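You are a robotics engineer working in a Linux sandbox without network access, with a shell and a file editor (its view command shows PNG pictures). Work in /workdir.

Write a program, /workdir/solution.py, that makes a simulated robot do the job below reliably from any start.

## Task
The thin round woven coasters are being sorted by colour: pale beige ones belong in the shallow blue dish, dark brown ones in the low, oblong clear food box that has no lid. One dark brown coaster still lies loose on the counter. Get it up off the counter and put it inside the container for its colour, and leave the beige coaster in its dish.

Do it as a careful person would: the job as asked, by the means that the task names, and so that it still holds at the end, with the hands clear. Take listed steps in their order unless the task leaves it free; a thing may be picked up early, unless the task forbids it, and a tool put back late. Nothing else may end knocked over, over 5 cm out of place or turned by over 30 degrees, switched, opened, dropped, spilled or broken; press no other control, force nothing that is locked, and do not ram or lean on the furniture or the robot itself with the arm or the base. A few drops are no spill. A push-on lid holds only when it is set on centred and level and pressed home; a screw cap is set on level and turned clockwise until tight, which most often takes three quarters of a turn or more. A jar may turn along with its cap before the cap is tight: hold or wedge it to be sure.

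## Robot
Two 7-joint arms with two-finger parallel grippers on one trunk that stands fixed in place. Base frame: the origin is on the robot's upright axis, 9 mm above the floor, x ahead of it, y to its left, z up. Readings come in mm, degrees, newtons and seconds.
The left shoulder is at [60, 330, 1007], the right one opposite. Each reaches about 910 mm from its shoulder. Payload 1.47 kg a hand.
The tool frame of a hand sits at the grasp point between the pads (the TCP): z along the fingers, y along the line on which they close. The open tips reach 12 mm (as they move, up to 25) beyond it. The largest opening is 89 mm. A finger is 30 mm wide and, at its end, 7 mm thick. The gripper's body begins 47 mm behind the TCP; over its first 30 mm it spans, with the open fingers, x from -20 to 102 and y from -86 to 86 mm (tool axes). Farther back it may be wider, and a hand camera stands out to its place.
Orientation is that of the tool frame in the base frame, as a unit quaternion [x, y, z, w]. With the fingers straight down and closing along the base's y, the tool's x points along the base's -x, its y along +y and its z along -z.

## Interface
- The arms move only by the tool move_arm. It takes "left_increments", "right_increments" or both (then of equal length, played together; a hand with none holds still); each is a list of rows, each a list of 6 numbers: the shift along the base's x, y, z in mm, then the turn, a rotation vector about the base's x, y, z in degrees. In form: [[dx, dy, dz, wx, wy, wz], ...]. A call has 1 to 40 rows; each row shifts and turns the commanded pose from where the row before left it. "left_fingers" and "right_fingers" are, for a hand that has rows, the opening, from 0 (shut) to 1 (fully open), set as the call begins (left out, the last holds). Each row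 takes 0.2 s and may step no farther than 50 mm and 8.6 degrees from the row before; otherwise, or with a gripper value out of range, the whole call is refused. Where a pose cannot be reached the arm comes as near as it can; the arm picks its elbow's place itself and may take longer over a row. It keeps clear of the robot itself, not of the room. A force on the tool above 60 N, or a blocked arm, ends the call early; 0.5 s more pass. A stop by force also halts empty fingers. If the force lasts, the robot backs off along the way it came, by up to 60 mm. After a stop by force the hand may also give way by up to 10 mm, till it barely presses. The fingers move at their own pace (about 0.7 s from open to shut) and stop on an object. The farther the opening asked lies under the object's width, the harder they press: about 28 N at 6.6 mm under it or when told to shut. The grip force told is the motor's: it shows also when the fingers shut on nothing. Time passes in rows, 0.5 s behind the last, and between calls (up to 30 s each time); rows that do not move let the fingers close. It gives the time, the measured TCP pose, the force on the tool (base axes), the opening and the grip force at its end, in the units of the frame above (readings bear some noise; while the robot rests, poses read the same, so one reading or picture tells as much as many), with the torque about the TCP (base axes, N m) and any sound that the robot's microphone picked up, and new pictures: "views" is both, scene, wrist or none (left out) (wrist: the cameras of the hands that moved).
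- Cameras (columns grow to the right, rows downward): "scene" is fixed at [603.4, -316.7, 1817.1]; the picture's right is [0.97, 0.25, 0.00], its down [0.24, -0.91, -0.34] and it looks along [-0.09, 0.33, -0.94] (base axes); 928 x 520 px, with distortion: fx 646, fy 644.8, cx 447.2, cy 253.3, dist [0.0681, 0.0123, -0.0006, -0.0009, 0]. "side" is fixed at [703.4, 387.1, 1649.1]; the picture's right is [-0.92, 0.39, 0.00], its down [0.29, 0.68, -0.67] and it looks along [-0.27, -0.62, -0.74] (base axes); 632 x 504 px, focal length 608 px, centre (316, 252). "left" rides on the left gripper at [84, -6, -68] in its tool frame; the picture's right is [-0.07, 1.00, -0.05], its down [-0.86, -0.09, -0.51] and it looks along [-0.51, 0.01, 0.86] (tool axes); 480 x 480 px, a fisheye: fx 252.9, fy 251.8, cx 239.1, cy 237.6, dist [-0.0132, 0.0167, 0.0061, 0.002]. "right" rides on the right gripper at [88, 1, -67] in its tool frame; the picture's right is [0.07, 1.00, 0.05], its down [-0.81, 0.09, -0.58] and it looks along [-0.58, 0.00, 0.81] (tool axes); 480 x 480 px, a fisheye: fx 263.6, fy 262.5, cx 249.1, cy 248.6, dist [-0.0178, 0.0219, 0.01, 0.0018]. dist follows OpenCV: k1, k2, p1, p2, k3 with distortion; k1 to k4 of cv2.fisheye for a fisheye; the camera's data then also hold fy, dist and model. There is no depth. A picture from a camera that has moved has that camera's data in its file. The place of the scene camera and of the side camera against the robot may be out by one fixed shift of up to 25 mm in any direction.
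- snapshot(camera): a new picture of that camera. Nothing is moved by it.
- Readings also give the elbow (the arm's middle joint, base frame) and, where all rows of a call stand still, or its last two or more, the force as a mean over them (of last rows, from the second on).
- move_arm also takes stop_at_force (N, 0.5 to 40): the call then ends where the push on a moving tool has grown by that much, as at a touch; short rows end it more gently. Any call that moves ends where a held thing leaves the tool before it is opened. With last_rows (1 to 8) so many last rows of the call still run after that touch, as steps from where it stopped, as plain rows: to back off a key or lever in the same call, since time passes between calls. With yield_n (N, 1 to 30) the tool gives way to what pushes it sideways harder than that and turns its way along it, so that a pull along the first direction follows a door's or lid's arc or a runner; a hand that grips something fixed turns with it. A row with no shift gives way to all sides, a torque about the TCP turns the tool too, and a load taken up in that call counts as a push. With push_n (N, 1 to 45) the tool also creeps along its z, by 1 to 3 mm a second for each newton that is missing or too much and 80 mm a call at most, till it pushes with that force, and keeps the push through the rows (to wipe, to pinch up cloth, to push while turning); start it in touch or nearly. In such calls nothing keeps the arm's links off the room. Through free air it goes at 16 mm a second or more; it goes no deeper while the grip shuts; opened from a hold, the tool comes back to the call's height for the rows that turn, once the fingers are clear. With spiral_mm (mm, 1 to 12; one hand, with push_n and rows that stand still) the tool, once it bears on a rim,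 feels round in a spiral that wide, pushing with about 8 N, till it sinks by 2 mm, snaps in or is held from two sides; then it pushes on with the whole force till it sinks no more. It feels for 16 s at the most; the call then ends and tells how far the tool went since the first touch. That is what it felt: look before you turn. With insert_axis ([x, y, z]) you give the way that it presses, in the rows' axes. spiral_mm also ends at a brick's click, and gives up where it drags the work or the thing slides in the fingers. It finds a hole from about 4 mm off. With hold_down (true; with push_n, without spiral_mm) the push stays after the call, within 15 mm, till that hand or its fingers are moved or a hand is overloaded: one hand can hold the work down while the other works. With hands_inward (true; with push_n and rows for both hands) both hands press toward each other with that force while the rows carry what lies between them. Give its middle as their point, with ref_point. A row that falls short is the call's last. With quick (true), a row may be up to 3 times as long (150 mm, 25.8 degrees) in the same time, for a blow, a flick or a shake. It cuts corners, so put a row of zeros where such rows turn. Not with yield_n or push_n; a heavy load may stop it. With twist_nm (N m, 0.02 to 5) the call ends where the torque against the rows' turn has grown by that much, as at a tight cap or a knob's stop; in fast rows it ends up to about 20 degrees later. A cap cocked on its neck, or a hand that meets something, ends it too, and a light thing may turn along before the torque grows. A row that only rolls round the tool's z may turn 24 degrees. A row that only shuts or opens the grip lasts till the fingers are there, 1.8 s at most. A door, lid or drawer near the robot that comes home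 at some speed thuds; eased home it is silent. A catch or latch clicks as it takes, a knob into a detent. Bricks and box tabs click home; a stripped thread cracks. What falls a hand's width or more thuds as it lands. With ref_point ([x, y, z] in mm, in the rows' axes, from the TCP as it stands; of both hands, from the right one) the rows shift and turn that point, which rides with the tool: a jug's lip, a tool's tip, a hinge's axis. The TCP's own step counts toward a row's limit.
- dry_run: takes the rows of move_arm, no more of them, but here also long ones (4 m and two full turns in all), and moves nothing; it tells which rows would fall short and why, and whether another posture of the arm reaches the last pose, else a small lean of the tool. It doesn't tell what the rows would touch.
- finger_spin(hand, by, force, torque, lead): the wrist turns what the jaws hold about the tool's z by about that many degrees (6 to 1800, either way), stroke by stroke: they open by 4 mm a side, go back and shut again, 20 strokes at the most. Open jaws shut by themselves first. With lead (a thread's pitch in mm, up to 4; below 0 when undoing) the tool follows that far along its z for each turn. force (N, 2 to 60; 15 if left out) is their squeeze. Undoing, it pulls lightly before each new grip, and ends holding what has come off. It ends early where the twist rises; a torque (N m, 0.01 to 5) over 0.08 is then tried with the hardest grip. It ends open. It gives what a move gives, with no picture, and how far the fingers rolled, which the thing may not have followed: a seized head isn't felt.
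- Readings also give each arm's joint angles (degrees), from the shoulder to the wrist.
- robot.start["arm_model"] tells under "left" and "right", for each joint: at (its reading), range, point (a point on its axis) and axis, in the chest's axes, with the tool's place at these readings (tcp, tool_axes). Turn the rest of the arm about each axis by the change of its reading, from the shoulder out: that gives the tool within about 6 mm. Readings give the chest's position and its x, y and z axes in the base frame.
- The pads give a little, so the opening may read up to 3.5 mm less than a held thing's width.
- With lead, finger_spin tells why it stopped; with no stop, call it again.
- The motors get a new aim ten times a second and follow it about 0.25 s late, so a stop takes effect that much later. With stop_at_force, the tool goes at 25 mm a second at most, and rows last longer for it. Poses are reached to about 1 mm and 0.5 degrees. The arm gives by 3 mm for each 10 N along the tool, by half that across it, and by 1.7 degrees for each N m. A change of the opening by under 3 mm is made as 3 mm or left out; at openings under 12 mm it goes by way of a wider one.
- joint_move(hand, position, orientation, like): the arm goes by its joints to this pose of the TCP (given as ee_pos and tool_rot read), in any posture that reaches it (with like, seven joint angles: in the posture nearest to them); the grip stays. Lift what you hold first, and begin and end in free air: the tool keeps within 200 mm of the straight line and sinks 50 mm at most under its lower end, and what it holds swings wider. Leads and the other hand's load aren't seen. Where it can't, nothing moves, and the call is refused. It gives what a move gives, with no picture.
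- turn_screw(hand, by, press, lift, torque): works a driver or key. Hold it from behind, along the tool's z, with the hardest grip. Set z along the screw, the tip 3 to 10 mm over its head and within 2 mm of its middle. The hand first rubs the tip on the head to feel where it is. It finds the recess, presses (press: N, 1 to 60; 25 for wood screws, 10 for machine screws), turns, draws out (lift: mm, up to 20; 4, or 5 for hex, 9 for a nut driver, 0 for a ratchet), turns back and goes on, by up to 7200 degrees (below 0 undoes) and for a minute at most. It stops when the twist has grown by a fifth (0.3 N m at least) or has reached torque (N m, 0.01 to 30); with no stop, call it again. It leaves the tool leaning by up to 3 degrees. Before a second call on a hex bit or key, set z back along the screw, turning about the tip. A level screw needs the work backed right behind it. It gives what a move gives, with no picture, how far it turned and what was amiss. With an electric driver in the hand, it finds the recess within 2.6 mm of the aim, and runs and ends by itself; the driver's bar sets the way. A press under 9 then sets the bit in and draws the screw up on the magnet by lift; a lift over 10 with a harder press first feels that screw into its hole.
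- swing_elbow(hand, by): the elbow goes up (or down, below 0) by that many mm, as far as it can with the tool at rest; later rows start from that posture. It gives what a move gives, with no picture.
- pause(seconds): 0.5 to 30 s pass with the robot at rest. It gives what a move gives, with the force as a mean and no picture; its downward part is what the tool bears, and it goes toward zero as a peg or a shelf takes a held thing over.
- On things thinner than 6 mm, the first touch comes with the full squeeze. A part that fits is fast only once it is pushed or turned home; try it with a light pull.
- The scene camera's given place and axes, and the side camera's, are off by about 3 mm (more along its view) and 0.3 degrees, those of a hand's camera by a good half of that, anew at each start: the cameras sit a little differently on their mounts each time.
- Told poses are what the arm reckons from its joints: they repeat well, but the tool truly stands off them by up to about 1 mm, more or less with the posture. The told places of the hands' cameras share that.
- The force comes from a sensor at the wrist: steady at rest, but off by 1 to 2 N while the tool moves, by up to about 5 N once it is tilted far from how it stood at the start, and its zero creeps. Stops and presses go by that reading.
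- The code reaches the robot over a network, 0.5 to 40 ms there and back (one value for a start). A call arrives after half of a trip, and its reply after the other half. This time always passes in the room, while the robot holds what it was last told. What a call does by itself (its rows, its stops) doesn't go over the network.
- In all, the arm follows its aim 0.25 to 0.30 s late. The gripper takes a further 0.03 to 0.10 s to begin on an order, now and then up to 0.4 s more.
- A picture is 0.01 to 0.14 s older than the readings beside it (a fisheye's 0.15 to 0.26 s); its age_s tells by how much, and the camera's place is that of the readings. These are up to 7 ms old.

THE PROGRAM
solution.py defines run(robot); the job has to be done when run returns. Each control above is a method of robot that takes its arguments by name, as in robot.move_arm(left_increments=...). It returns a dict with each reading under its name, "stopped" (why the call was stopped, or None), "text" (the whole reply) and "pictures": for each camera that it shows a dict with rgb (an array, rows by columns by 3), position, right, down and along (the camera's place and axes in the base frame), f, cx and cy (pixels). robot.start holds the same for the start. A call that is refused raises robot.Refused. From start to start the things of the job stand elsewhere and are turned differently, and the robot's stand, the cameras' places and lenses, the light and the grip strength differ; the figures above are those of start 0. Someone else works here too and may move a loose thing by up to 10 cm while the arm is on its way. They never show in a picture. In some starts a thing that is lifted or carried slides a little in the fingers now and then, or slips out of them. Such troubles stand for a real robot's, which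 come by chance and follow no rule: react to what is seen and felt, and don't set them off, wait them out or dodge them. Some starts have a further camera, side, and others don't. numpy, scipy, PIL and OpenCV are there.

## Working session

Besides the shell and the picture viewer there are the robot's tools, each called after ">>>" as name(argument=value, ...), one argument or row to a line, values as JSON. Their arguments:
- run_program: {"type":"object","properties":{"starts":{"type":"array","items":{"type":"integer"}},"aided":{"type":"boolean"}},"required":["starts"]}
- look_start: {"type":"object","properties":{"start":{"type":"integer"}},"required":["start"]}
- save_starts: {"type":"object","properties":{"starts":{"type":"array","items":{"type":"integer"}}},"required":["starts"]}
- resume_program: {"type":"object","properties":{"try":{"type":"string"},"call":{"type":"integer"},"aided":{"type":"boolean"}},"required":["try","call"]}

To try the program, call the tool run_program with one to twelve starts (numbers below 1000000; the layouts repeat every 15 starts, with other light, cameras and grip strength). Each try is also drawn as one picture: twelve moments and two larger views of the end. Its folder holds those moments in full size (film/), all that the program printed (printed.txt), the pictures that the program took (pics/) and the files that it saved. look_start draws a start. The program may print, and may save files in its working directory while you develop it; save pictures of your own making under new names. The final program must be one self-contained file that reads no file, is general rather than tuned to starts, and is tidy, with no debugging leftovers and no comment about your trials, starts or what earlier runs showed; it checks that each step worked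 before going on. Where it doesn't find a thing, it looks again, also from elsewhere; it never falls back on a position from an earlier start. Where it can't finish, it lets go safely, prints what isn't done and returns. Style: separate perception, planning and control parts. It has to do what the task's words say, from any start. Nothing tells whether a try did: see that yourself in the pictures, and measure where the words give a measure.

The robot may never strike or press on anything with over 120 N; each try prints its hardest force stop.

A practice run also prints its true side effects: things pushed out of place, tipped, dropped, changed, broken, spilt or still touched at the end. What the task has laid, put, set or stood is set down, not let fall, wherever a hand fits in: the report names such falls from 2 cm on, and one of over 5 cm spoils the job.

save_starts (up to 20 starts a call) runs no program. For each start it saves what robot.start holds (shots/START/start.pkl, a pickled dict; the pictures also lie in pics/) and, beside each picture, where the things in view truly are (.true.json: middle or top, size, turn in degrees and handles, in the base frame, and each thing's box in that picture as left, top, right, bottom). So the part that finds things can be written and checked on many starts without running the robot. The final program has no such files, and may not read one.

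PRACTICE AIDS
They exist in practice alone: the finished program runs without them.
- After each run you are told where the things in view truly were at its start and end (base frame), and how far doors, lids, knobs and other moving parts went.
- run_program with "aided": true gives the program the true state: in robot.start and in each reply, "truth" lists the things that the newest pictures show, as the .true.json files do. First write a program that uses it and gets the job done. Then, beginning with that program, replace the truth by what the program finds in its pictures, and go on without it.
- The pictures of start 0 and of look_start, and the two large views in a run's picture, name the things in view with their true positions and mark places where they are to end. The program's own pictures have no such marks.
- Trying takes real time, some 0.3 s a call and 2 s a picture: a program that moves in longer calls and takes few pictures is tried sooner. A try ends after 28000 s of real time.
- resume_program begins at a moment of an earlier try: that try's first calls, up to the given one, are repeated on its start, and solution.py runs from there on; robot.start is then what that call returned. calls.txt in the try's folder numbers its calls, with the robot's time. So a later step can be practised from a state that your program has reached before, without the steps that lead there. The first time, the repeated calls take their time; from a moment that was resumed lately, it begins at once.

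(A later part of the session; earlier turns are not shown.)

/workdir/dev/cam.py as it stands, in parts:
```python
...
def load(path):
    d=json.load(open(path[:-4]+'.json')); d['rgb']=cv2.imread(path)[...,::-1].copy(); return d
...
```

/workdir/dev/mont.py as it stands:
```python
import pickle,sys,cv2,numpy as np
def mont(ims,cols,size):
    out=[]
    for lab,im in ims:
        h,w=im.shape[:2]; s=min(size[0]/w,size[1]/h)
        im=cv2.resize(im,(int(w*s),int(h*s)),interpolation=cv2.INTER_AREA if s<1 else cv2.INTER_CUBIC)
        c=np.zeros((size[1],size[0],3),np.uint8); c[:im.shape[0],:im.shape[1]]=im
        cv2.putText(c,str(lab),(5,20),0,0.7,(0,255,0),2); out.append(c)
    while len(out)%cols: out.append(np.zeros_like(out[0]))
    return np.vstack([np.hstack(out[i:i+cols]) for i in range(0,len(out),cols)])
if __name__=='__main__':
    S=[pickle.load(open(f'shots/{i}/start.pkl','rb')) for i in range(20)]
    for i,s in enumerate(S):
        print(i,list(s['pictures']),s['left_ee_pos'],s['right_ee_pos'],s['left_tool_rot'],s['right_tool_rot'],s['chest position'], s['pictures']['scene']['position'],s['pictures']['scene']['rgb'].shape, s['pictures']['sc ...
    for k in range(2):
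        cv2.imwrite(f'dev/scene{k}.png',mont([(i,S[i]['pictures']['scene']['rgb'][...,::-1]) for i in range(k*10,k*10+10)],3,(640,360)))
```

```bash
cd /workdir; ls; ls dev; cat dev/p1.py; cat dev/util.py; cat dev/cam.py; cat dev/m.py; cat dev/pr.sh
```

```text
dev
pics
runs
shots
solution.py
start0
cam.py
m.py
mont.py
p1.py
pr.sh
scene0.png
scene1.png
t1.py
t2.py
t3.py
t4.py
t5.py
util.py
v.png
v2.png
import cv2
import numpy as np
from scipy.optimize import least_squares, minimize
from scipy.spatial.transform import Rotation

UP = np.array([0.0, 0.0, 1.0])
COASTER_RADIUS, COASTER_THICK = 45.0, 6.0
RING_RADIUS = 33.5
BOX_HALF = np.array([80.0, 55.0])
BOX_HEIGHT, BOX_WALL, BOX_FLOOR, BOX_CORNER = 65.0, 3.0, 4.0, 16.0
AREA = (440.0, 1040.0, -480.0, 600.0)

def heading(deg):
    a = np.radians(deg)
    return np.stack([np.cos(a), np.sin(a), np.zeros_like(a)], -1)

def plane_grid(area, z, step):
    x, y = np.meshgrid(np.arange(area[0], area[1], step), np.arange(area[2], area[3], step))
    return np.stack([x, y, np.full_like(x, z)], -1)

class View:
    def __init__(self, picture):
        self.rgb = np.asarray(picture["rgb"], np.float32)
        self.origin = np.array(picture["position"], float)
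        u, _, vt = np.linalg.svd(np.array([picture[k] for k in ("right", "down", "along")], float))
        self.axes = u @ vt
        self.focal = np.array([picture["f"], picture.get("fy", picture["f"])], float)
        self.middle = np.array([picture["cx"], picture["cy"]], float)
        self.fisheye = picture.get("model") == "fisheye"
        self.dist = np.r_[np.array(picture.get("dist", []), float), np.zeros(5)][:5]
        logs = np.log(self.rgb + 8.0)
        self.light = np.log(self.rgb[..., :2].mean(-1) + 8.0)
        self.blueness = logs[..., 2] - logs[..., 0]
        self.redness = logs[..., 0] - logs[..., 1]

    def project(self, points):
        q = (points - self.origin) @ self.axes.T
        k = self.dist
        if self.fisheye:
            r = np.hypot(q[..., 0], q[..., 1]) + 1e-9
            t = np.arctan2(r, q[..., 2])
            t2 = t * t
            xy = q[..., :2] * (t * (1 + t2 * (k[0] + t2 * (k[1] + t2 * (k[2] + t2 * k[3])))) / r)[..., None]
            seen = t < 1.05
        else:
            depth = np.maximum(q[..., 2], 1.0)
            x, y = q[..., 0] / depth, q[..., 1] / depth
            r2 = x * x + y * y
            g = 1 + r2 * (k[0] + r2 * (k[1] + r2 * k[4]))
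            xy = np.stack([x * g + 2 * k[2] * x * y + k[3] * (r2 + 2 * x * x),
                           y * g + k[2] * (r2 + 2 * y * y) + 2 * k[3] * x * y], -1)
            seen = r2 < 2.0
        pixels = xy * self.focal + self.middle
        pixels[~seen] = -10.0
        return pixels.astype(np.float32)

    def sample(self, image, points):
        return cv2.remap(image, self.project(points), None, cv2.INTER_LINEAR,
                         borderMode=cv2.BORDER_CONSTANT, borderValue=np.nan)

    def pixel_size(self, point):
        return np.linalg.norm(point - self.origin) / self.focal[0]

def disc_axes(normal):
    a = np.cross([0.0, 1.0, 0.0], normal)
    a /= np.linalg.norm(a)
    return a, np.cross(normal, a)

def fit_ring(view, centre, normal=UP):
    """returns centre, share"""
    centre = np.array(centre, float)
    a, b = disc_axes(normal)
    t = np.linspace(0, 2 * np.pi, 72, endpoint=False)
    spokes = np.outer(np.cos(t), a) + np.outer(np.sin(t), b)
    light = view.rgb[..., :2].mean(-1)
    for span in (7.0, 3.0, 2.0):
        gap = 16
        radii = RING_RADIUS + 0.25 * np.arange(-4 * span - gap, 4 * span + gap + 1)
        profile = view.sample(light, centre + spokes[:, None] * radii[:, None])
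        profile = cv2.GaussianBlur(profile, (13, 1), 3.0)
        mid, low = profile[:, gap:-gap], np.maximum(profile[:, :-2 * gap], profile[:, 2 * gap:])
        ridge = np.nan_to_num((mid - low) / (low + 8.0), nan=-1.0)
        peak = ridge.argmax(1)
        good = ridge.max(1) > 0.08
        if good.sum() < 24:
            return centre, 0.0
        top = np.nan_to_num(np.stack([profile[np.arange(72), peak + gap + d] for d in range(-8, 9)], 1))
        weight = np.maximum(top - 0.5 * (top.max(1) + low[np.arange(72), peak])[:, None], 0) + 1e-6
        found = radii[peak + gap] + 0.25 * (weight @ np.arange(-8, 9)) / weight.sum(1)
        rays = (centre + spokes * found[:, None] - view.origin)[good]

        def misfit(c):
            hits = view.origin + rays * ((c - view.origin) @ normal / (rays @ normal))[:, None]
            return np.linalg.norm(hits - c, axis=1) - RING_RADIUS
        fit = least_squares(misfit, centre, loss="cauchy", f_scale=0.5, max_nfev=30)
        centre = fit.x
    return centre, np.sum(np.abs(fit.fun) < max(0.6, 0.5 * view.pixel_size(centre))) / 72

def coaster_candidates(view, z, area, step=2.0):
    r = np.hypot(*np.meshgrid(*[np.arange(-52, 52.1, step)] * 2))
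    template = np.where(r > COASTER_RADIUS, 0.6, 0.0) + np.exp(-0.5 * ((r - RING_RADIUS) / 2.5) ** 2)
    disc = r < 52
    template = ((template - template[disc].mean()) * disc).astype(np.float32)
    grid = plane_grid(area, z, step)
    image = view.sample(view.light, grid)
    image = np.nan_to_num(image, nan=5.0) - 4.5
    image = cv2.GaussianBlur(image, (0, 0), 0.8)
    mean = cv2.filter2D(image, -1, (disc / disc.sum()).astype(np.float32))
    var = cv2.filter2D(image * image, -1, (disc / disc.sum()).astype(np.float32)) - mean * mean
    score = cv2.filter2D(image, -1, template) / np.sqrt((np.maximum(var, 0) + 0.005) * disc.sum() * (template ** 2).sum())
    peaks = np.argwhere((score == cv2.dilate(score, np.ones((15, 15)))) & (score > 0.4))
    return [(score[i, j], grid[i, j]) for i, j in peaks]

def find_coaster(view, heights, area=AREA):
    c = sorted((x for z in heights for x in coaster_candidates(view, z, area)), key=lambda x: -x[0])
    out=[]
    for s, p in c[:6]:
        centre, share = fit_ring(view, p)
        out.append((s,share,centre))
    return out
import numpy as np
from scipy.spatial.transform import Rotation as Rot
def tool_R(yaw, tilt=0.0):
    """tool x (camera side) points along yaw; fingers lean toward yaw by tilt"""
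    c,s=np.cos(np.radians(yaw)),np.sin(np.radians(yaw)); a=np.radians(tilt)
    u=np.array([c,s,0.]); up=np.array([0,0,1.])
    z=np.sin(a)*u-np.cos(a)*up; x=np.cos(a)*u+np.sin(a)*up
    return np.column_stack([x,np.cross(z,x),z])
class Arm:
    def __init__(s,robot,hand):
        s.robot=robot; s.hand=hand; s.r=robot.start
    @property
    def p(s): return np.array(s.r[s.hand+'_ee_pos'],float)
    @property
    def R(s): return Rot.from_quat(s.r[s.hand+'_tool_rot']).as_matrix()
    @property
    def F(s): return np.array(s.r[s.hand+'_ft_force'],float)
    @property
    def w(s): return s.r[s.hand+'_width']
    def rows(s,rows,fingers=None,**kw):
        a={s.hand+'_increments':[list(map(float,r)) for r in rows]}
        if fingers is not None: a[s.hand+'_fingers']=float(fingers)
        s.r=s.robot.move_arm(**a,**kw); return s.r
    def go(s,p,R=None,step=40,ang=8,still=0,**kw):
        d=np.array(p)-s.p
        w=np.zeros(3) if R is None else Rot.from_matrix(R@s.R.T).as_rotvec(degrees=True)
        n=int(max(1,np.ceil(np.linalg.norm(d)/step),np.ceil(np.linalg.norm(w)/ang)))
        return s.rows([np.r_[d,w]/n]*n+[np.zeros(6)]*still,**kw)
    def say(s,lab):
        r=s.r;h=s.hand
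        print(lab,'t',r['time'],'p',r[h+'_ee_pos'],'F',r[h+'_ft_force'],'w',r[h+'_width'],'g',r[h+'_finger_force'],'q',r[h+'_joint angles'],r['stopped'])
def thing(r,name,near=None):
    t=r.get('truth')
    if isinstance(t,dict): t=t.get('things',t)
    c=[x for x in t if x['name']==name]
    if near is not None: c.sort(key=lambda x:np.linalg.norm(np.array(x.get('centre',x.get('top')))[:2]-near[:2]))
    return c[0] if c else None
import json,cv2,numpy as np
def load(path):
    d=json.load(open(path[:-4]+'.json')); d['rgb']=cv2.imread(path)[...,::-1].copy(); return d
class Cam:
    def __init__(s,p):
        s.rgb=p['rgb']; s.o=np.array(p['position'],float)
        M=np.array([p['right'],p['down'],p['along']],float); U,_,V=np.linalg.svd(M); s.R=U@V
        s.f=np.array([p['f'],p.get('fy',p['f'])]); s.c=np.array([p['cx'],p['cy']])
        s.fish=p.get('model')=='fisheye'; s.k=np.array(p.get('dist',[0]*5),float)
    def proj(s,P):
        q=(np.asarray(P,float)-s.o)@s.R.T
        if s.fish:
            r=np.hypot(q[...,0],q[...,1])+1e-9; t=np.arctan2(r,q[...,2]); t2=t*t; k=s.k
            d=t*(1+t2*(k[0]+t2*(k[1]+t2*(k[2]+t2*k[3]))))
            return q[...,:2]*(d/r)[...,None]*s.f+s.c
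        z=np.maximum(q[...,2],1e-3); x=q[...,0]/z; y=q[...,1]/z; r2=x*x+y*y; k1,k2,p1,p2,k3=s.k
        g=1+r2*(k1+r2*(k2+r2*k3))
        return np.stack([x*g+2*p1*x*y+p2*(r2+2*x*x),y*g+p1*(r2+2*y*y)+2*p2*x*y],-1)*s.f+s.c
    def samp(s,P,img=None):
        uv=s.proj(P).astype(np.float32)
        return cv2.remap(s.rgb if img is None else img,uv[...,0],uv[...,1],cv2.INTER_CUBIC)
    def top(s,c,z,half,res):
        a=np.arange(-half,half,res); X,Y=np.meshgrid(c[0]+a,c[1]-a)
        return s.samp(np.stack([X,Y,np.full_like(X,z)],-1))
import sys,cv2,os
sys.path.insert(0,'/workdir/dev')
from mont import mont
out,cols,w,h=sys.argv[1],int(sys.argv[2]),int(sys.argv[3]),int(sys.argv[4])
cv2.imwrite(out,mont([(f.split('/')[1]+' '+os.path.basename(f)[:-4],cv2.imread(f)) for f in sys.argv[5:]],cols,(w,h)))
for d in $(ls -d runs/$1_* | sort -V); do echo "== $d"; cut -c1-${2:-170} $d/printed.txt; done
```

```bash
cd /workdir; cat solution.py; cat dev/t4.py; cat dev/t5.py; ls shots/0 shots/0/pics; cat shots/0/pics/*scene*.true.json | head -150; nproc; python3 -c "import cv2,scipy,numpy;print(cv2.__version__,scipy.__version__,numpy.__version__)"
```

```text
import numpy as np
from scipy.spatial.transform import Rotation as Rot
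def tool_R(yaw, tilt=0.0):
    """tool x (camera side) points along yaw; fingers lean toward yaw by tilt"""
    c,s=np.cos(np.radians(yaw)),np.sin(np.radians(yaw)); a=np.radians(tilt)
    u=np.array([c,s,0.]); up=np.array([0,0,1.])
    z=np.sin(a)*u-np.cos(a)*up; x=np.cos(a)*u+np.sin(a)*up
    return np.column_stack([x,np.cross(z,x),z])
class Arm:
    def __init__(s,robot,hand):
        s.robot=robot; s.hand=hand; s.r=robot.start
    @property
    def p(s): return np.array(s.r[s.hand+'_ee_pos'],float)
    @property
    def R(s): return Rot.from_quat(s.r[s.hand+'_tool_rot']).as_matrix()
    @property
    def F(s): return np.array(s.r[s.hand+'_ft_force'],float)
    @property
    def w(s): return s.r[s.hand+'_width']
    def rows(s,rows,fingers=None,**kw):
        a={s.hand+'_increments':[list(map(float,r)) for r in rows]}
        if fingers is not None: a[s.hand+'_fingers']=float(fingers)
        s.r=s.robot.move_arm(**a,**kw); return s.r
    def go(s,p,R=None,step=40,ang=8,still=0,**kw):
        d=np.array(p)-s.p
        w=np.zeros(3) if R is None else Rot.from_matrix(R@s.R.T).as_rotvec(degrees=True)
        n=int(max(1,np.ceil(np.linalg.norm(d)/step),np.ceil(np.linalg.norm(w)/ang)))
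        return s.rows([np.r_[d,w]/n]*n+[np.zeros(6)]*still,**kw)
    def say(s,lab):
        r=s.r;h=s.hand
        print(lab,'t',r['time'],'p',r[h+'_ee_pos'],'F',r[h+'_ft_force'],'w',r[h+'_width'],'g',r[h+'_finger_force'],'q',r[h+'_joint angles'],r['stopped'])
def thing(r,name,near=None):
    t=r.get('truth')
    if isinstance(t,dict): t=t.get('things',t)
    c=[x for x in t if x['name']==name]
    if near is not None: c.sort(key=lambda x:np.linalg.norm(np.array(x.get('centre',x.get('top')))[:2]-near[:2]))
    return c[0] if c else None
def run(robot):
    A=Arm(robot,'left')
    c=thing(robot.start,'woven coaster'); C=np.array(c['centre']); z0=c['foot_top_z'][0]
    seat=np.array([-15,0,12.])
    A.go([500,200,1130],tool_R(270))
    for tilt in [15,25,35,45,0]:
        yaw=np.degrees(np.arctan2(C[1]-330,C[0]-60))
        R=tool_R(yaw,tilt); u=tool_R(yaw)[:,0]
        def at(off,h): return np.r_[C[:2],z0+h]+off*u-R@seat
        for k in range(3):
            A.go(at(28,60),R,views='wrist',fingers=1)
            C=np.array(thing(A.r,'woven coaster',C)['centre'])
            A.go(at(28,10),R,still=1)
            A.go(at(28,-8),R,step=2,stop_at_force=3,views='wrist'); zt=(A.p+A.R@seat)[2]
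            C2=np.array(thing(A.r,'woven coaster',C)['centre']); d=np.linalg.norm(C2-C); C=C2
            if d<3: break
            print('moved',d)
        print('tilt',tilt,'touch',round(zt-z0,1),A.r['left_joint angles'])
        A.rows([[0,0,1.0,0,0,0]]+[np.r_[-4*u,0,0,0]]*8+[[0]*6])
        A.rows([[0]*6]*3,fingers=0.88,views='wrist')
        def rep(l):
            c=thing(A.r,'woven coaster',A.p)
            print(' ',l,A.r['time'],'w',A.w,A.r['left_finger_force'],np.round(tool_R(yaw).T@(np.array(c['centre'])-A.p-A.R@seat),1).tolist(),c['tilt'],c['yaw'],c['centre'][2]-z0-3,A.F,(A.r['stopped'] or '')[:60])
            return A.r['left_finger_force']>8
        ok=rep('grip')
        for l,d in [('up',[0,0,60]),('side',[0,-60,0]),('side',[0,60,0]),('down',[0,0,-52])]:
            if not ok: break
            A.rows([np.r_[np.array(d)/4,0,0,0]]*4,views='wrist'); ok=rep(l)
        A.rows([[0]*6]*3,fingers=1,views='wrist'); rep('open')
        A.rows([[0,0,20,0,0,0]]*2,fingers=1,views='wrist'); rep('away')
        C=np.array(thing(A.r,'woven coaster',A.p)['centre'])
    A.rows([[0,0,30,0,0,0]]*2,fingers=1)
import sys; sys.path.insert(0,'dev')
from p1 import *
import pickle,json,time
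E={}
for i in range(60):
    s=pickle.load(open(f'shots/{i}/start.pkl','rb')); T=json.load(open(f'shots/{i}/pics/000_scene.true.json'))['things']
    C=np.array(T[0]['centre'])+[0,0,3]
    line=f'{i} z{C[2]:.0f}'
    for cam in ['scene','side','left','right']:
        if cam not in s['pictures']: line+=' | no side'; continue
        v=View(s['pictures'][cam]); t=time.time()
        o=find_coaster(v,np.arange(860,1001,35) if cam in('scene','side') else [C[2]])
        good=[x for x in o if np.linalg.norm((x[2]-C)[:2])<30]; bad=[x for x in o if np.linalg.norm((x[2]-C)[:2])>=30]
        g=max(good,key=lambda x:x[1]) if good else None
        line+=f' | {cam} '+(f'{g[0]:.2f} {g[1]:.2f} {np.round(g[2]-C).astype(int)}' if g else 'none')+(f' bad {max(x[0] for x in bad):.2f} {max(x[1] for x in bad):.2f}' if bad else '')
        if g and g[1]>.7: E.setdefault(cam,[]).append(np.r_[g[2]-C,(g[2]-C)[2]/(v.origin[2]-C[2])])
    print(line)
for k,e in E.items(): print(k,len(e),np.mean(e,0).round(4),np.std(e,0).round(4))
import sys; sys.path.insert(0,'dev')
import p1; from p1 import *; from cam import load
import glob,pickle,json
for R in (32.0,32.2,32.4,32.6):
    p1.RING_RADIUS=R; print('R',R)
    for f,C in [('000',[600,250,935]),('001',[600,250,935]),('013',[601,265,935]),('018',[601,264,935]),('019',[602,265,950]),('025',[602,265,935])]:
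        v=View(load(f'runs/003_start1/pics/{f}_left.png')); c,s=fit_ring(v,C); print(' ',f,np.round(c-C,1),round(s,2),round(v.origin[2]-C[2]))
    E={}
    for i in range(60):
        s=pickle.load(open(f'shots/{i}/start.pkl','rb')); T=json.load(open(f'shots/{i}/pics/000_scene.true.json'))['things']
        C=np.array(T[0]['centre'])+[0,0,3]
        for cam in ['scene','side','left','right']:
            v=View(s['pictures'][cam]); c,sh=fit_ring(v,C)
            if sh>.9: E.setdefault(cam,[]).append(c-C)
    for k,e in E.items(): print(' ',k,len(e),np.mean(e,0).round(1),np.std(e,0).round(1))
shots/0:
pics
start.pkl

shots/0/pics:
000_left.json
000_left.png
000_left.true.json
000_right.json
000_right.png
000_right.true.json
000_scene.json
000_scene.png
000_scene.true.json
000_side.json
000_side.png
000_side.true.json
{"time_s": 0.0, "things": [{"name": "woven coaster", "centre": [762.0, -27.0, 914.0], "size": [90.0, 90.0, 6.0], "yaw": -79.0, "tilt": 0, "foot_top_z": [911.0, 917.0], "box": [576, 275, 640, 337]}, {"name": "foodbox", "top": [571.0, -172.0, 915.0], "size": [154.0, 104.0], "yaw": 126.0}, {"name": "food box", "centre": [571.0, -172.0, 944.0], "size": [160.0, 110.0, 65.0], "yaw": 126.0, "tilt": 0, "foot_top_z": [911.0, 976.0], "box": [395, 296, 511, 438]}]}2
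4.12.0 1.16.1 2.3.5
```

```bash
cd /workdir; python3 dev/m.py dev/v.png 3 618 346 $(for i in 0 1 2 3 4 5 9 10 12; do echo shots/$i/pics/000_scene.png; done); python3 dev/m.py dev/v2.png 3 560 446 $(for i in 0 1 3 9 10 12; do echo shots/$i/pics/000_side.png; done); cat shots/0/pics/000_left.json; python3 -c "
import pickle
s=pickle.load(open('shots/0/start.pkl','rb'))
print(s.keys()); print(s['arm_model']); print(s['text'])"
```

```text
{"position": [230.4, 55.6, 1321.3], "right": [0.0651, 0.9964, 0.0536], "down": [0.8589, -0.0833, 0.5052], "along": [0.5079, 0.0132, -0.8613], "f": 252.9, "cx": 239.1, "cy": 237.6, "fy": 251.8, "dist": [-0.0132, 0.0167, 0.0061, 0.002], "model": "fisheye", "age_s": 0.179}dict_keys(['stopped', 'text', 'time', 'left_ee_pos', 'left_tool_rot', 'left_ft_force', 'left_ft_torque', 'left_width', 'left_finger_force', 'left_joint angles', 'left_elbow', 'right_ee_pos', 'right_tool_rot', 'right_ft_force', 'right_ft_torque', 'right_width', 'right_finger_force', 'right_joint angles', 'right_elbow', 'chest position', 'chest axes', 'pictures', 'arm_model'])
{'left': {'at': [37.62, -9.68, 7.23, 78.45, 1.31, 111.18, -134.68], 'range': [[-175.0, 175.0], [-116.0, 118.0], [-175.0, 175.0], [-3.0, 181.0], [-175.0, 175.0], [-95.0, 178.0], [-175.0, 175.0]], 'point': [[60.0, 330.0, 0.0], [60.0, 330.0, 0.0], [21.0, 360.1, 288.8], [57.6, 323.5, 297.6], [261.7, 115.4, 493.4], [261.7, 115.4, 493.4], [315.2, 61.5, 396.4]], 'axis': [[0.0, 0.0, -1.0], [0.6104, 0.7921, 0.0], [0.1332, -0.1026, -0.9858], [0.7038, 0.7101, 0.0211], [-0.657, 0.6619, -0.3609], [0.7097, 0.7045, -0.0001], [0.0004, -0.0003, 1.0]], 'slides': [False, False, False, False, False, False, False], 'tcp': [315.1, 61.5, 246.6], 'tool_axes': [[-1.0, -0.0019, 0.0004], [-0.0018, 1.0, 0.0003], [-0.0004, 0.0003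, -1.0]]}, 'right': {'at': [69.07, -29.7, -25.45, 89.92, -13.83, 116.72, -139.58], 'range': [[-175.0, 175.0], [-116.0, 118.0], [-175.0, 175.0], [-3.0, 181.0], [-175.0, 175.0], [-95.0, 178.0], [-175.0, 175.0]], 'point': [[60.0, -330.0, 0.0], [60.0, -330.0, 0.0], [8.1, -465.6, 254.5], [43.9, -435.2, 278.0], [263.5, -273.0, 498.9], [263.5, -273.0, 498.9], [321.4, -224.0, 401.8]], 'axis': [[0.0, 0.0, 1.0], [-0.934, 0.3572, 0.0], [-0.177, -0.4628, 0.8686], [-0.71, 0.6712, 0.2129], [0.6813, 0.5784, 0.4486], [-0.6469, 0.7626, -0.0008], [-0.0003, -0.0013, -1.0]], 'slides': [False, False, False, False, False, False, False], 'tcp': [321.4, -224.2, 252.0], 'tool_axes': [[-1.0, 0.002, 0.0003], [0.002, 1.0, -0.0013], [-0.0003, -0.0013, -1.0]]}}
time: 0.0
left_ee_pos: [315.0, 61.6, 1253.5]
left_tool_rot: [-0.001, 1.0, 0.0, 0.0]
left_ft_force: [0.0, 0.0, 0.0]
left_ft_torque: [0.0, 0.0, 0.0]
left_width: 88.9
left_finger_force: 0.1
left_joint angles: [37.6, -9.7, 7.2, 78.4, 1.3, 111.2, -134.7]
left_elbow: [58.0, 324.0, 1304.9]
right_ee_pos: [321.4, -224.2, 1259.1]
right_tool_rot: [0.001, 1.0, -0.001, 0.0]
right_ft_force: [0.0, 0.0, 0.0]
right_ft_torque: [0.0, 0.0, 0.0]
right_width: 88.9
right_finger_force: 0.1
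right_joint angles: [69.1, -29.7, -25.5, 89.9, -13.8, 116.7, -139.6]
right_elbow: [44.2, -434.9, 1285.1]
chest position: [-0.0, 0.1, 1007.0]
chest axes: [[1.0, 0.0002, 0.0], [-0.0002, 1.0, 0.0], [0.0, 0.0, 1.0]]
```

View /workdir/dev/v.png

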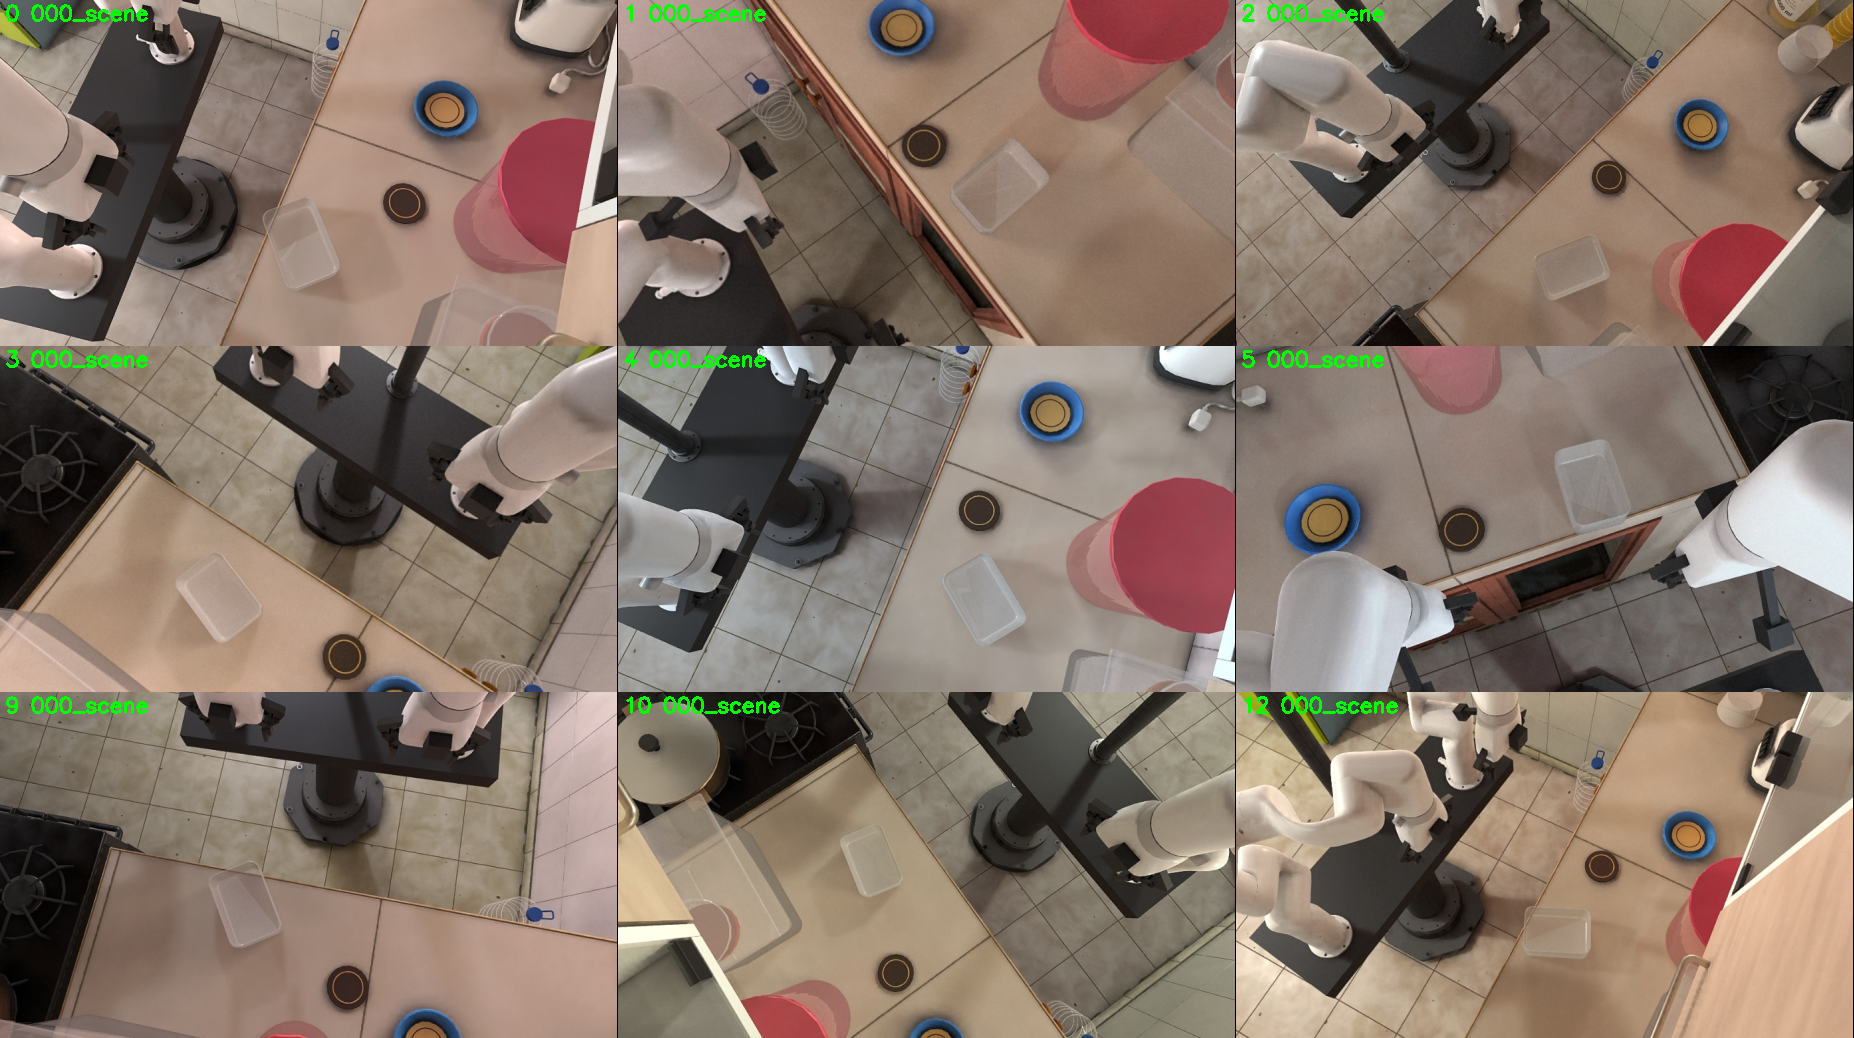

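View /workdir/dev/v2.png

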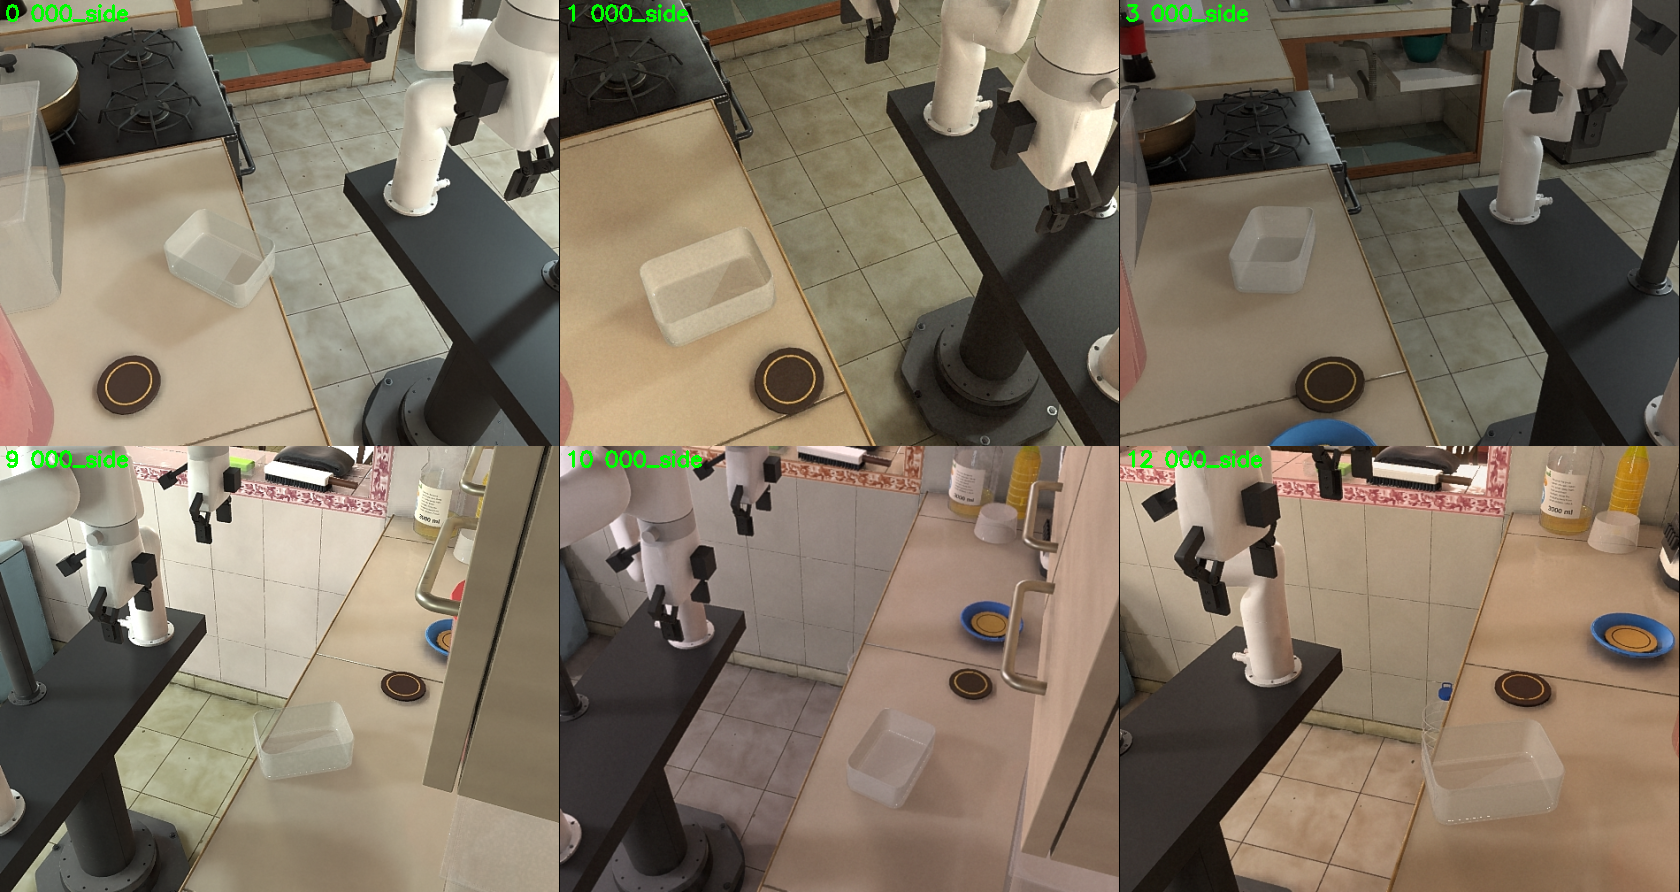

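```bash
cd /workdir; python3 - <<'E'
import json,glob
for i in range(15):
    seen={}
    for j in range(i,60,15):
      for f in glob.glob(f'shots/{j}/pics/*.true.json'):
        for t in json.load(open(f))['things']:
            seen.setdefault((t['name'],str(t.get('size'))),[]).append(tuple(t.get('centre',t.get('top')))+(t.get('yaw'),))
    print(i)
    for k,v in seen.items(): print('   ',k,sorted(set(v)))
E
python3 dev/m.py dev/v.png 5 384 384 $(for i in 0 1 2 3 4 5 6 7 8 9 10 11 12 13 14; do echo shots/$i/pics/000_left.png; done); python3 dev/m.py dev/v2.png 5 384 384 $(for i in 0 1 2 3 4 5 6 7 8 9 10 11 12 13 14; do echo shots/$i/pics/000_right.png; done)
```

```text
0
    ('woven coaster', '[90.0, 90.0, 6.0]') [(762.0, -27.0, 914.0, -79.0)]
    ('foodbox', '[154.0, 104.0]') [(571.0, -172.0, 915.0, 126.0)]
    ('food box', '[160.0, 110.0, 65.0]') [(571.0, -172.0, 944.0, 126.0)]
    ('clothes brush', '[310.0, 60.0, 46.0]') [(350.0, 909.0, 976.0, -16.0)]
    ('cooking oil bottle', '[132.0, 126.0, 332.0]') [(751.0, 762.0, 1077.0, -75.0)]
1
    ('woven coaster', '[90.0, 90.0, 6.0]') [(600.0, 250.0, 932.0, 128.0)]
    ('foodbox', '[154.0, 104.0]') [(668.0, 96.0, 933.0, -173.0)]
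    ('food box', '[160.0, 110.0, 65.0]') [(668.0, 96.0, 961.0, -173.0)]
2
    ('woven coaster', '[90.0, 90.0, 6.0]') [(682.0, 147.0, 928.0, 30.0)]
    ('foodbox', '[154.0, 104.0]') [(762.0, -87.0, 929.0, -116.0)]
3
    ('woven coaster', '[90.0, 90.0, 6.0]') [(597.0, 258.0, 918.0, -171.0), (627.0, 397.0, 928.0, -88.0)]
    ('foodbox', '[154.0, 104.0]') [(648.0, -18.0, 919.0, -106.0)]
    ('food box', '[160.0, 110.0, 65.0]') [(648.0, -18.0, 947.0, -106.0)]
    ('shallow dish', '[136.0, 129.0, 30.0]') [(627.0, 397.0, 930.0, -88.0)]
    ('cooking oil bottle', '[132.0, 126.0, 332.0]') [(606.0, 939.0, 1081.0, -66.0)]
    ('clothes brush', '[310.0, 60.0, 46.0]') [(187.0, 1019.0, 980.0, -7.0)]
4
    ('woven coaster', '[90.0, 90.0, 6.0]') [(680.0, 101.0, 932.0, 69.0)]
    ('foodbox', '[154.0, 104.0]') [(750.0, -74.0, 933.0, -37.0)]
    ('food box', '[160.0, 110.0, 65.0]') [(750.0, -74.0, 961.0, -37.0)]
5
    ('woven coaster', '[90.0, 90.0, 6.0]') [(607.0, 144.0, 925.0, -92.0), (708.0, 385.0, 936.0, -90.0)]
    ('foodbox', '[154.0, 104.0]') [(596.0, -119.0, 926.0, -4.0)]
    ('food box', '[160.0, 110.0, 65.0]') [(596.0, -119.0, 955.0, -4.0)]
    ('shallow dish', '[136.0, 129.0, 30.0]') [(708.0, 385.0, 937.0, -90.0)]
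6
    ('woven coaster', '[90.0, 90.0, 6.0]') [(653.0, 214.0, 924.0, -168.0)]
    ('foodbox', '[154.0, 104.0]') [(706.0, 35.0, 925.0, -52.0)]
    ('food box', '[160.0, 110.0, 65.0]') [(706.0, 35.0, 953.0, -52.0)]
7
    ('woven coaster', '[90.0, 90.0, 6.0]') [(623.0, 135.0, 921.0, 84.0)]
    ('foodbox', '[154.0, 104.0]') [(612.0, -32.0, 922.0, 59.0)]
    ('food box', '[160.0, 110.0, 65.0]') [(612.0, -32.0, 951.0, 59.0)]
8
    ('woven coaster', '[90.0, 90.0, 6.0]') [(642.0, 152.0, 919.0, -29.0)]
    ('foodbox', '[154.0, 104.0]') [(693.0, -129.0, 920.0, -59.0)]
    ('clothes brush', '[310.0, 60.0, 46.0]') [(370.0, 962.0, 981.0, -14.0)]
    ('food box', '[160.0, 110.0, 65.0]') [(693.0, -129.0, 948.0, -59.0)]
9
    ('woven coaster', '[90.0, 90.0, 6.0]') [(779.0, 96.0, 932.0, -124.0)]
    ('foodbox', '[154.0, 104.0]') [(641.0, -143.0, 933.0, -150.0)]
    ('food box', '[160.0, 110.0, 65.0]') [(641.0, -143.0, 962.0, -150.0)]
    ('clothes brush', '[310.0, 60.0, 46.0]') [(335.0, 928.0, 994.0, -11.0)]
10
    ('woven coaster', '[90.0, 90.0, 6.0]') [(811.0, 138.0, 922.0, -75.0)]
    ('foodbox', '[154.0, 104.0]') [(692.0, -116.0, 923.0, 76.0)]
    ('food box', '[160.0, 110.0, 65.0]') [(692.0, -116.0, 951.0, 76.0)]
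11
    ('woven coaster', '[90.0, 90.0, 6.0]') [(679.0, 104.0, 931.0, -176.0)]
    ('foodbox', '[154.0, 104.0]') [(711.0, -35.0, 932.0, -180.0)]
    ('food box', '[160.0, 110.0, 65.0]') [(711.0, -35.0, 960.0, -180.0)]
12
    ('woven coaster', '[90.0, 90.0, 6.0]') [(625.0, 212.0, 932.0, -180.0)]
    ('foodbox', '[154.0, 104.0]') [(624.0, -13.0, 933.0, -150.0)]
    ('food box', '[160.0, 110.0, 65.0]') [(624.0, -13.0, 961.0, -150.0)]
13
    ('woven coaster', '[90.0, 90.0, 6.0]') [(604.0, 152.0, 926.0, -122.0), (666.0, 450.0, 936.0, -86.0)]
    ('foodbox', '[154.0, 104.0]') [(623.0, -4.0, 927.0, 5.0)]
    ('food box', '[160.0, 110.0, 65.0]') [(623.0, -4.0, 955.0, 5.0)]
    ('shallow dish', '[136.0, 129.0, 30.0]') [(666.0, 450.0, 937.0, -86.0)]
14
    ('woven coaster', '[90.0, 90.0, 6.0]') [(641.0, 94.0, 931.0, 95.0)]
    ('foodbox', '[154.0, 104.0]') [(729.0, -178.0, 932.0, 30.0)]
    ('food box', '[160.0, 110.0, 65.0]') [(729.0, -178.0, 961.0, 30.0)]
```

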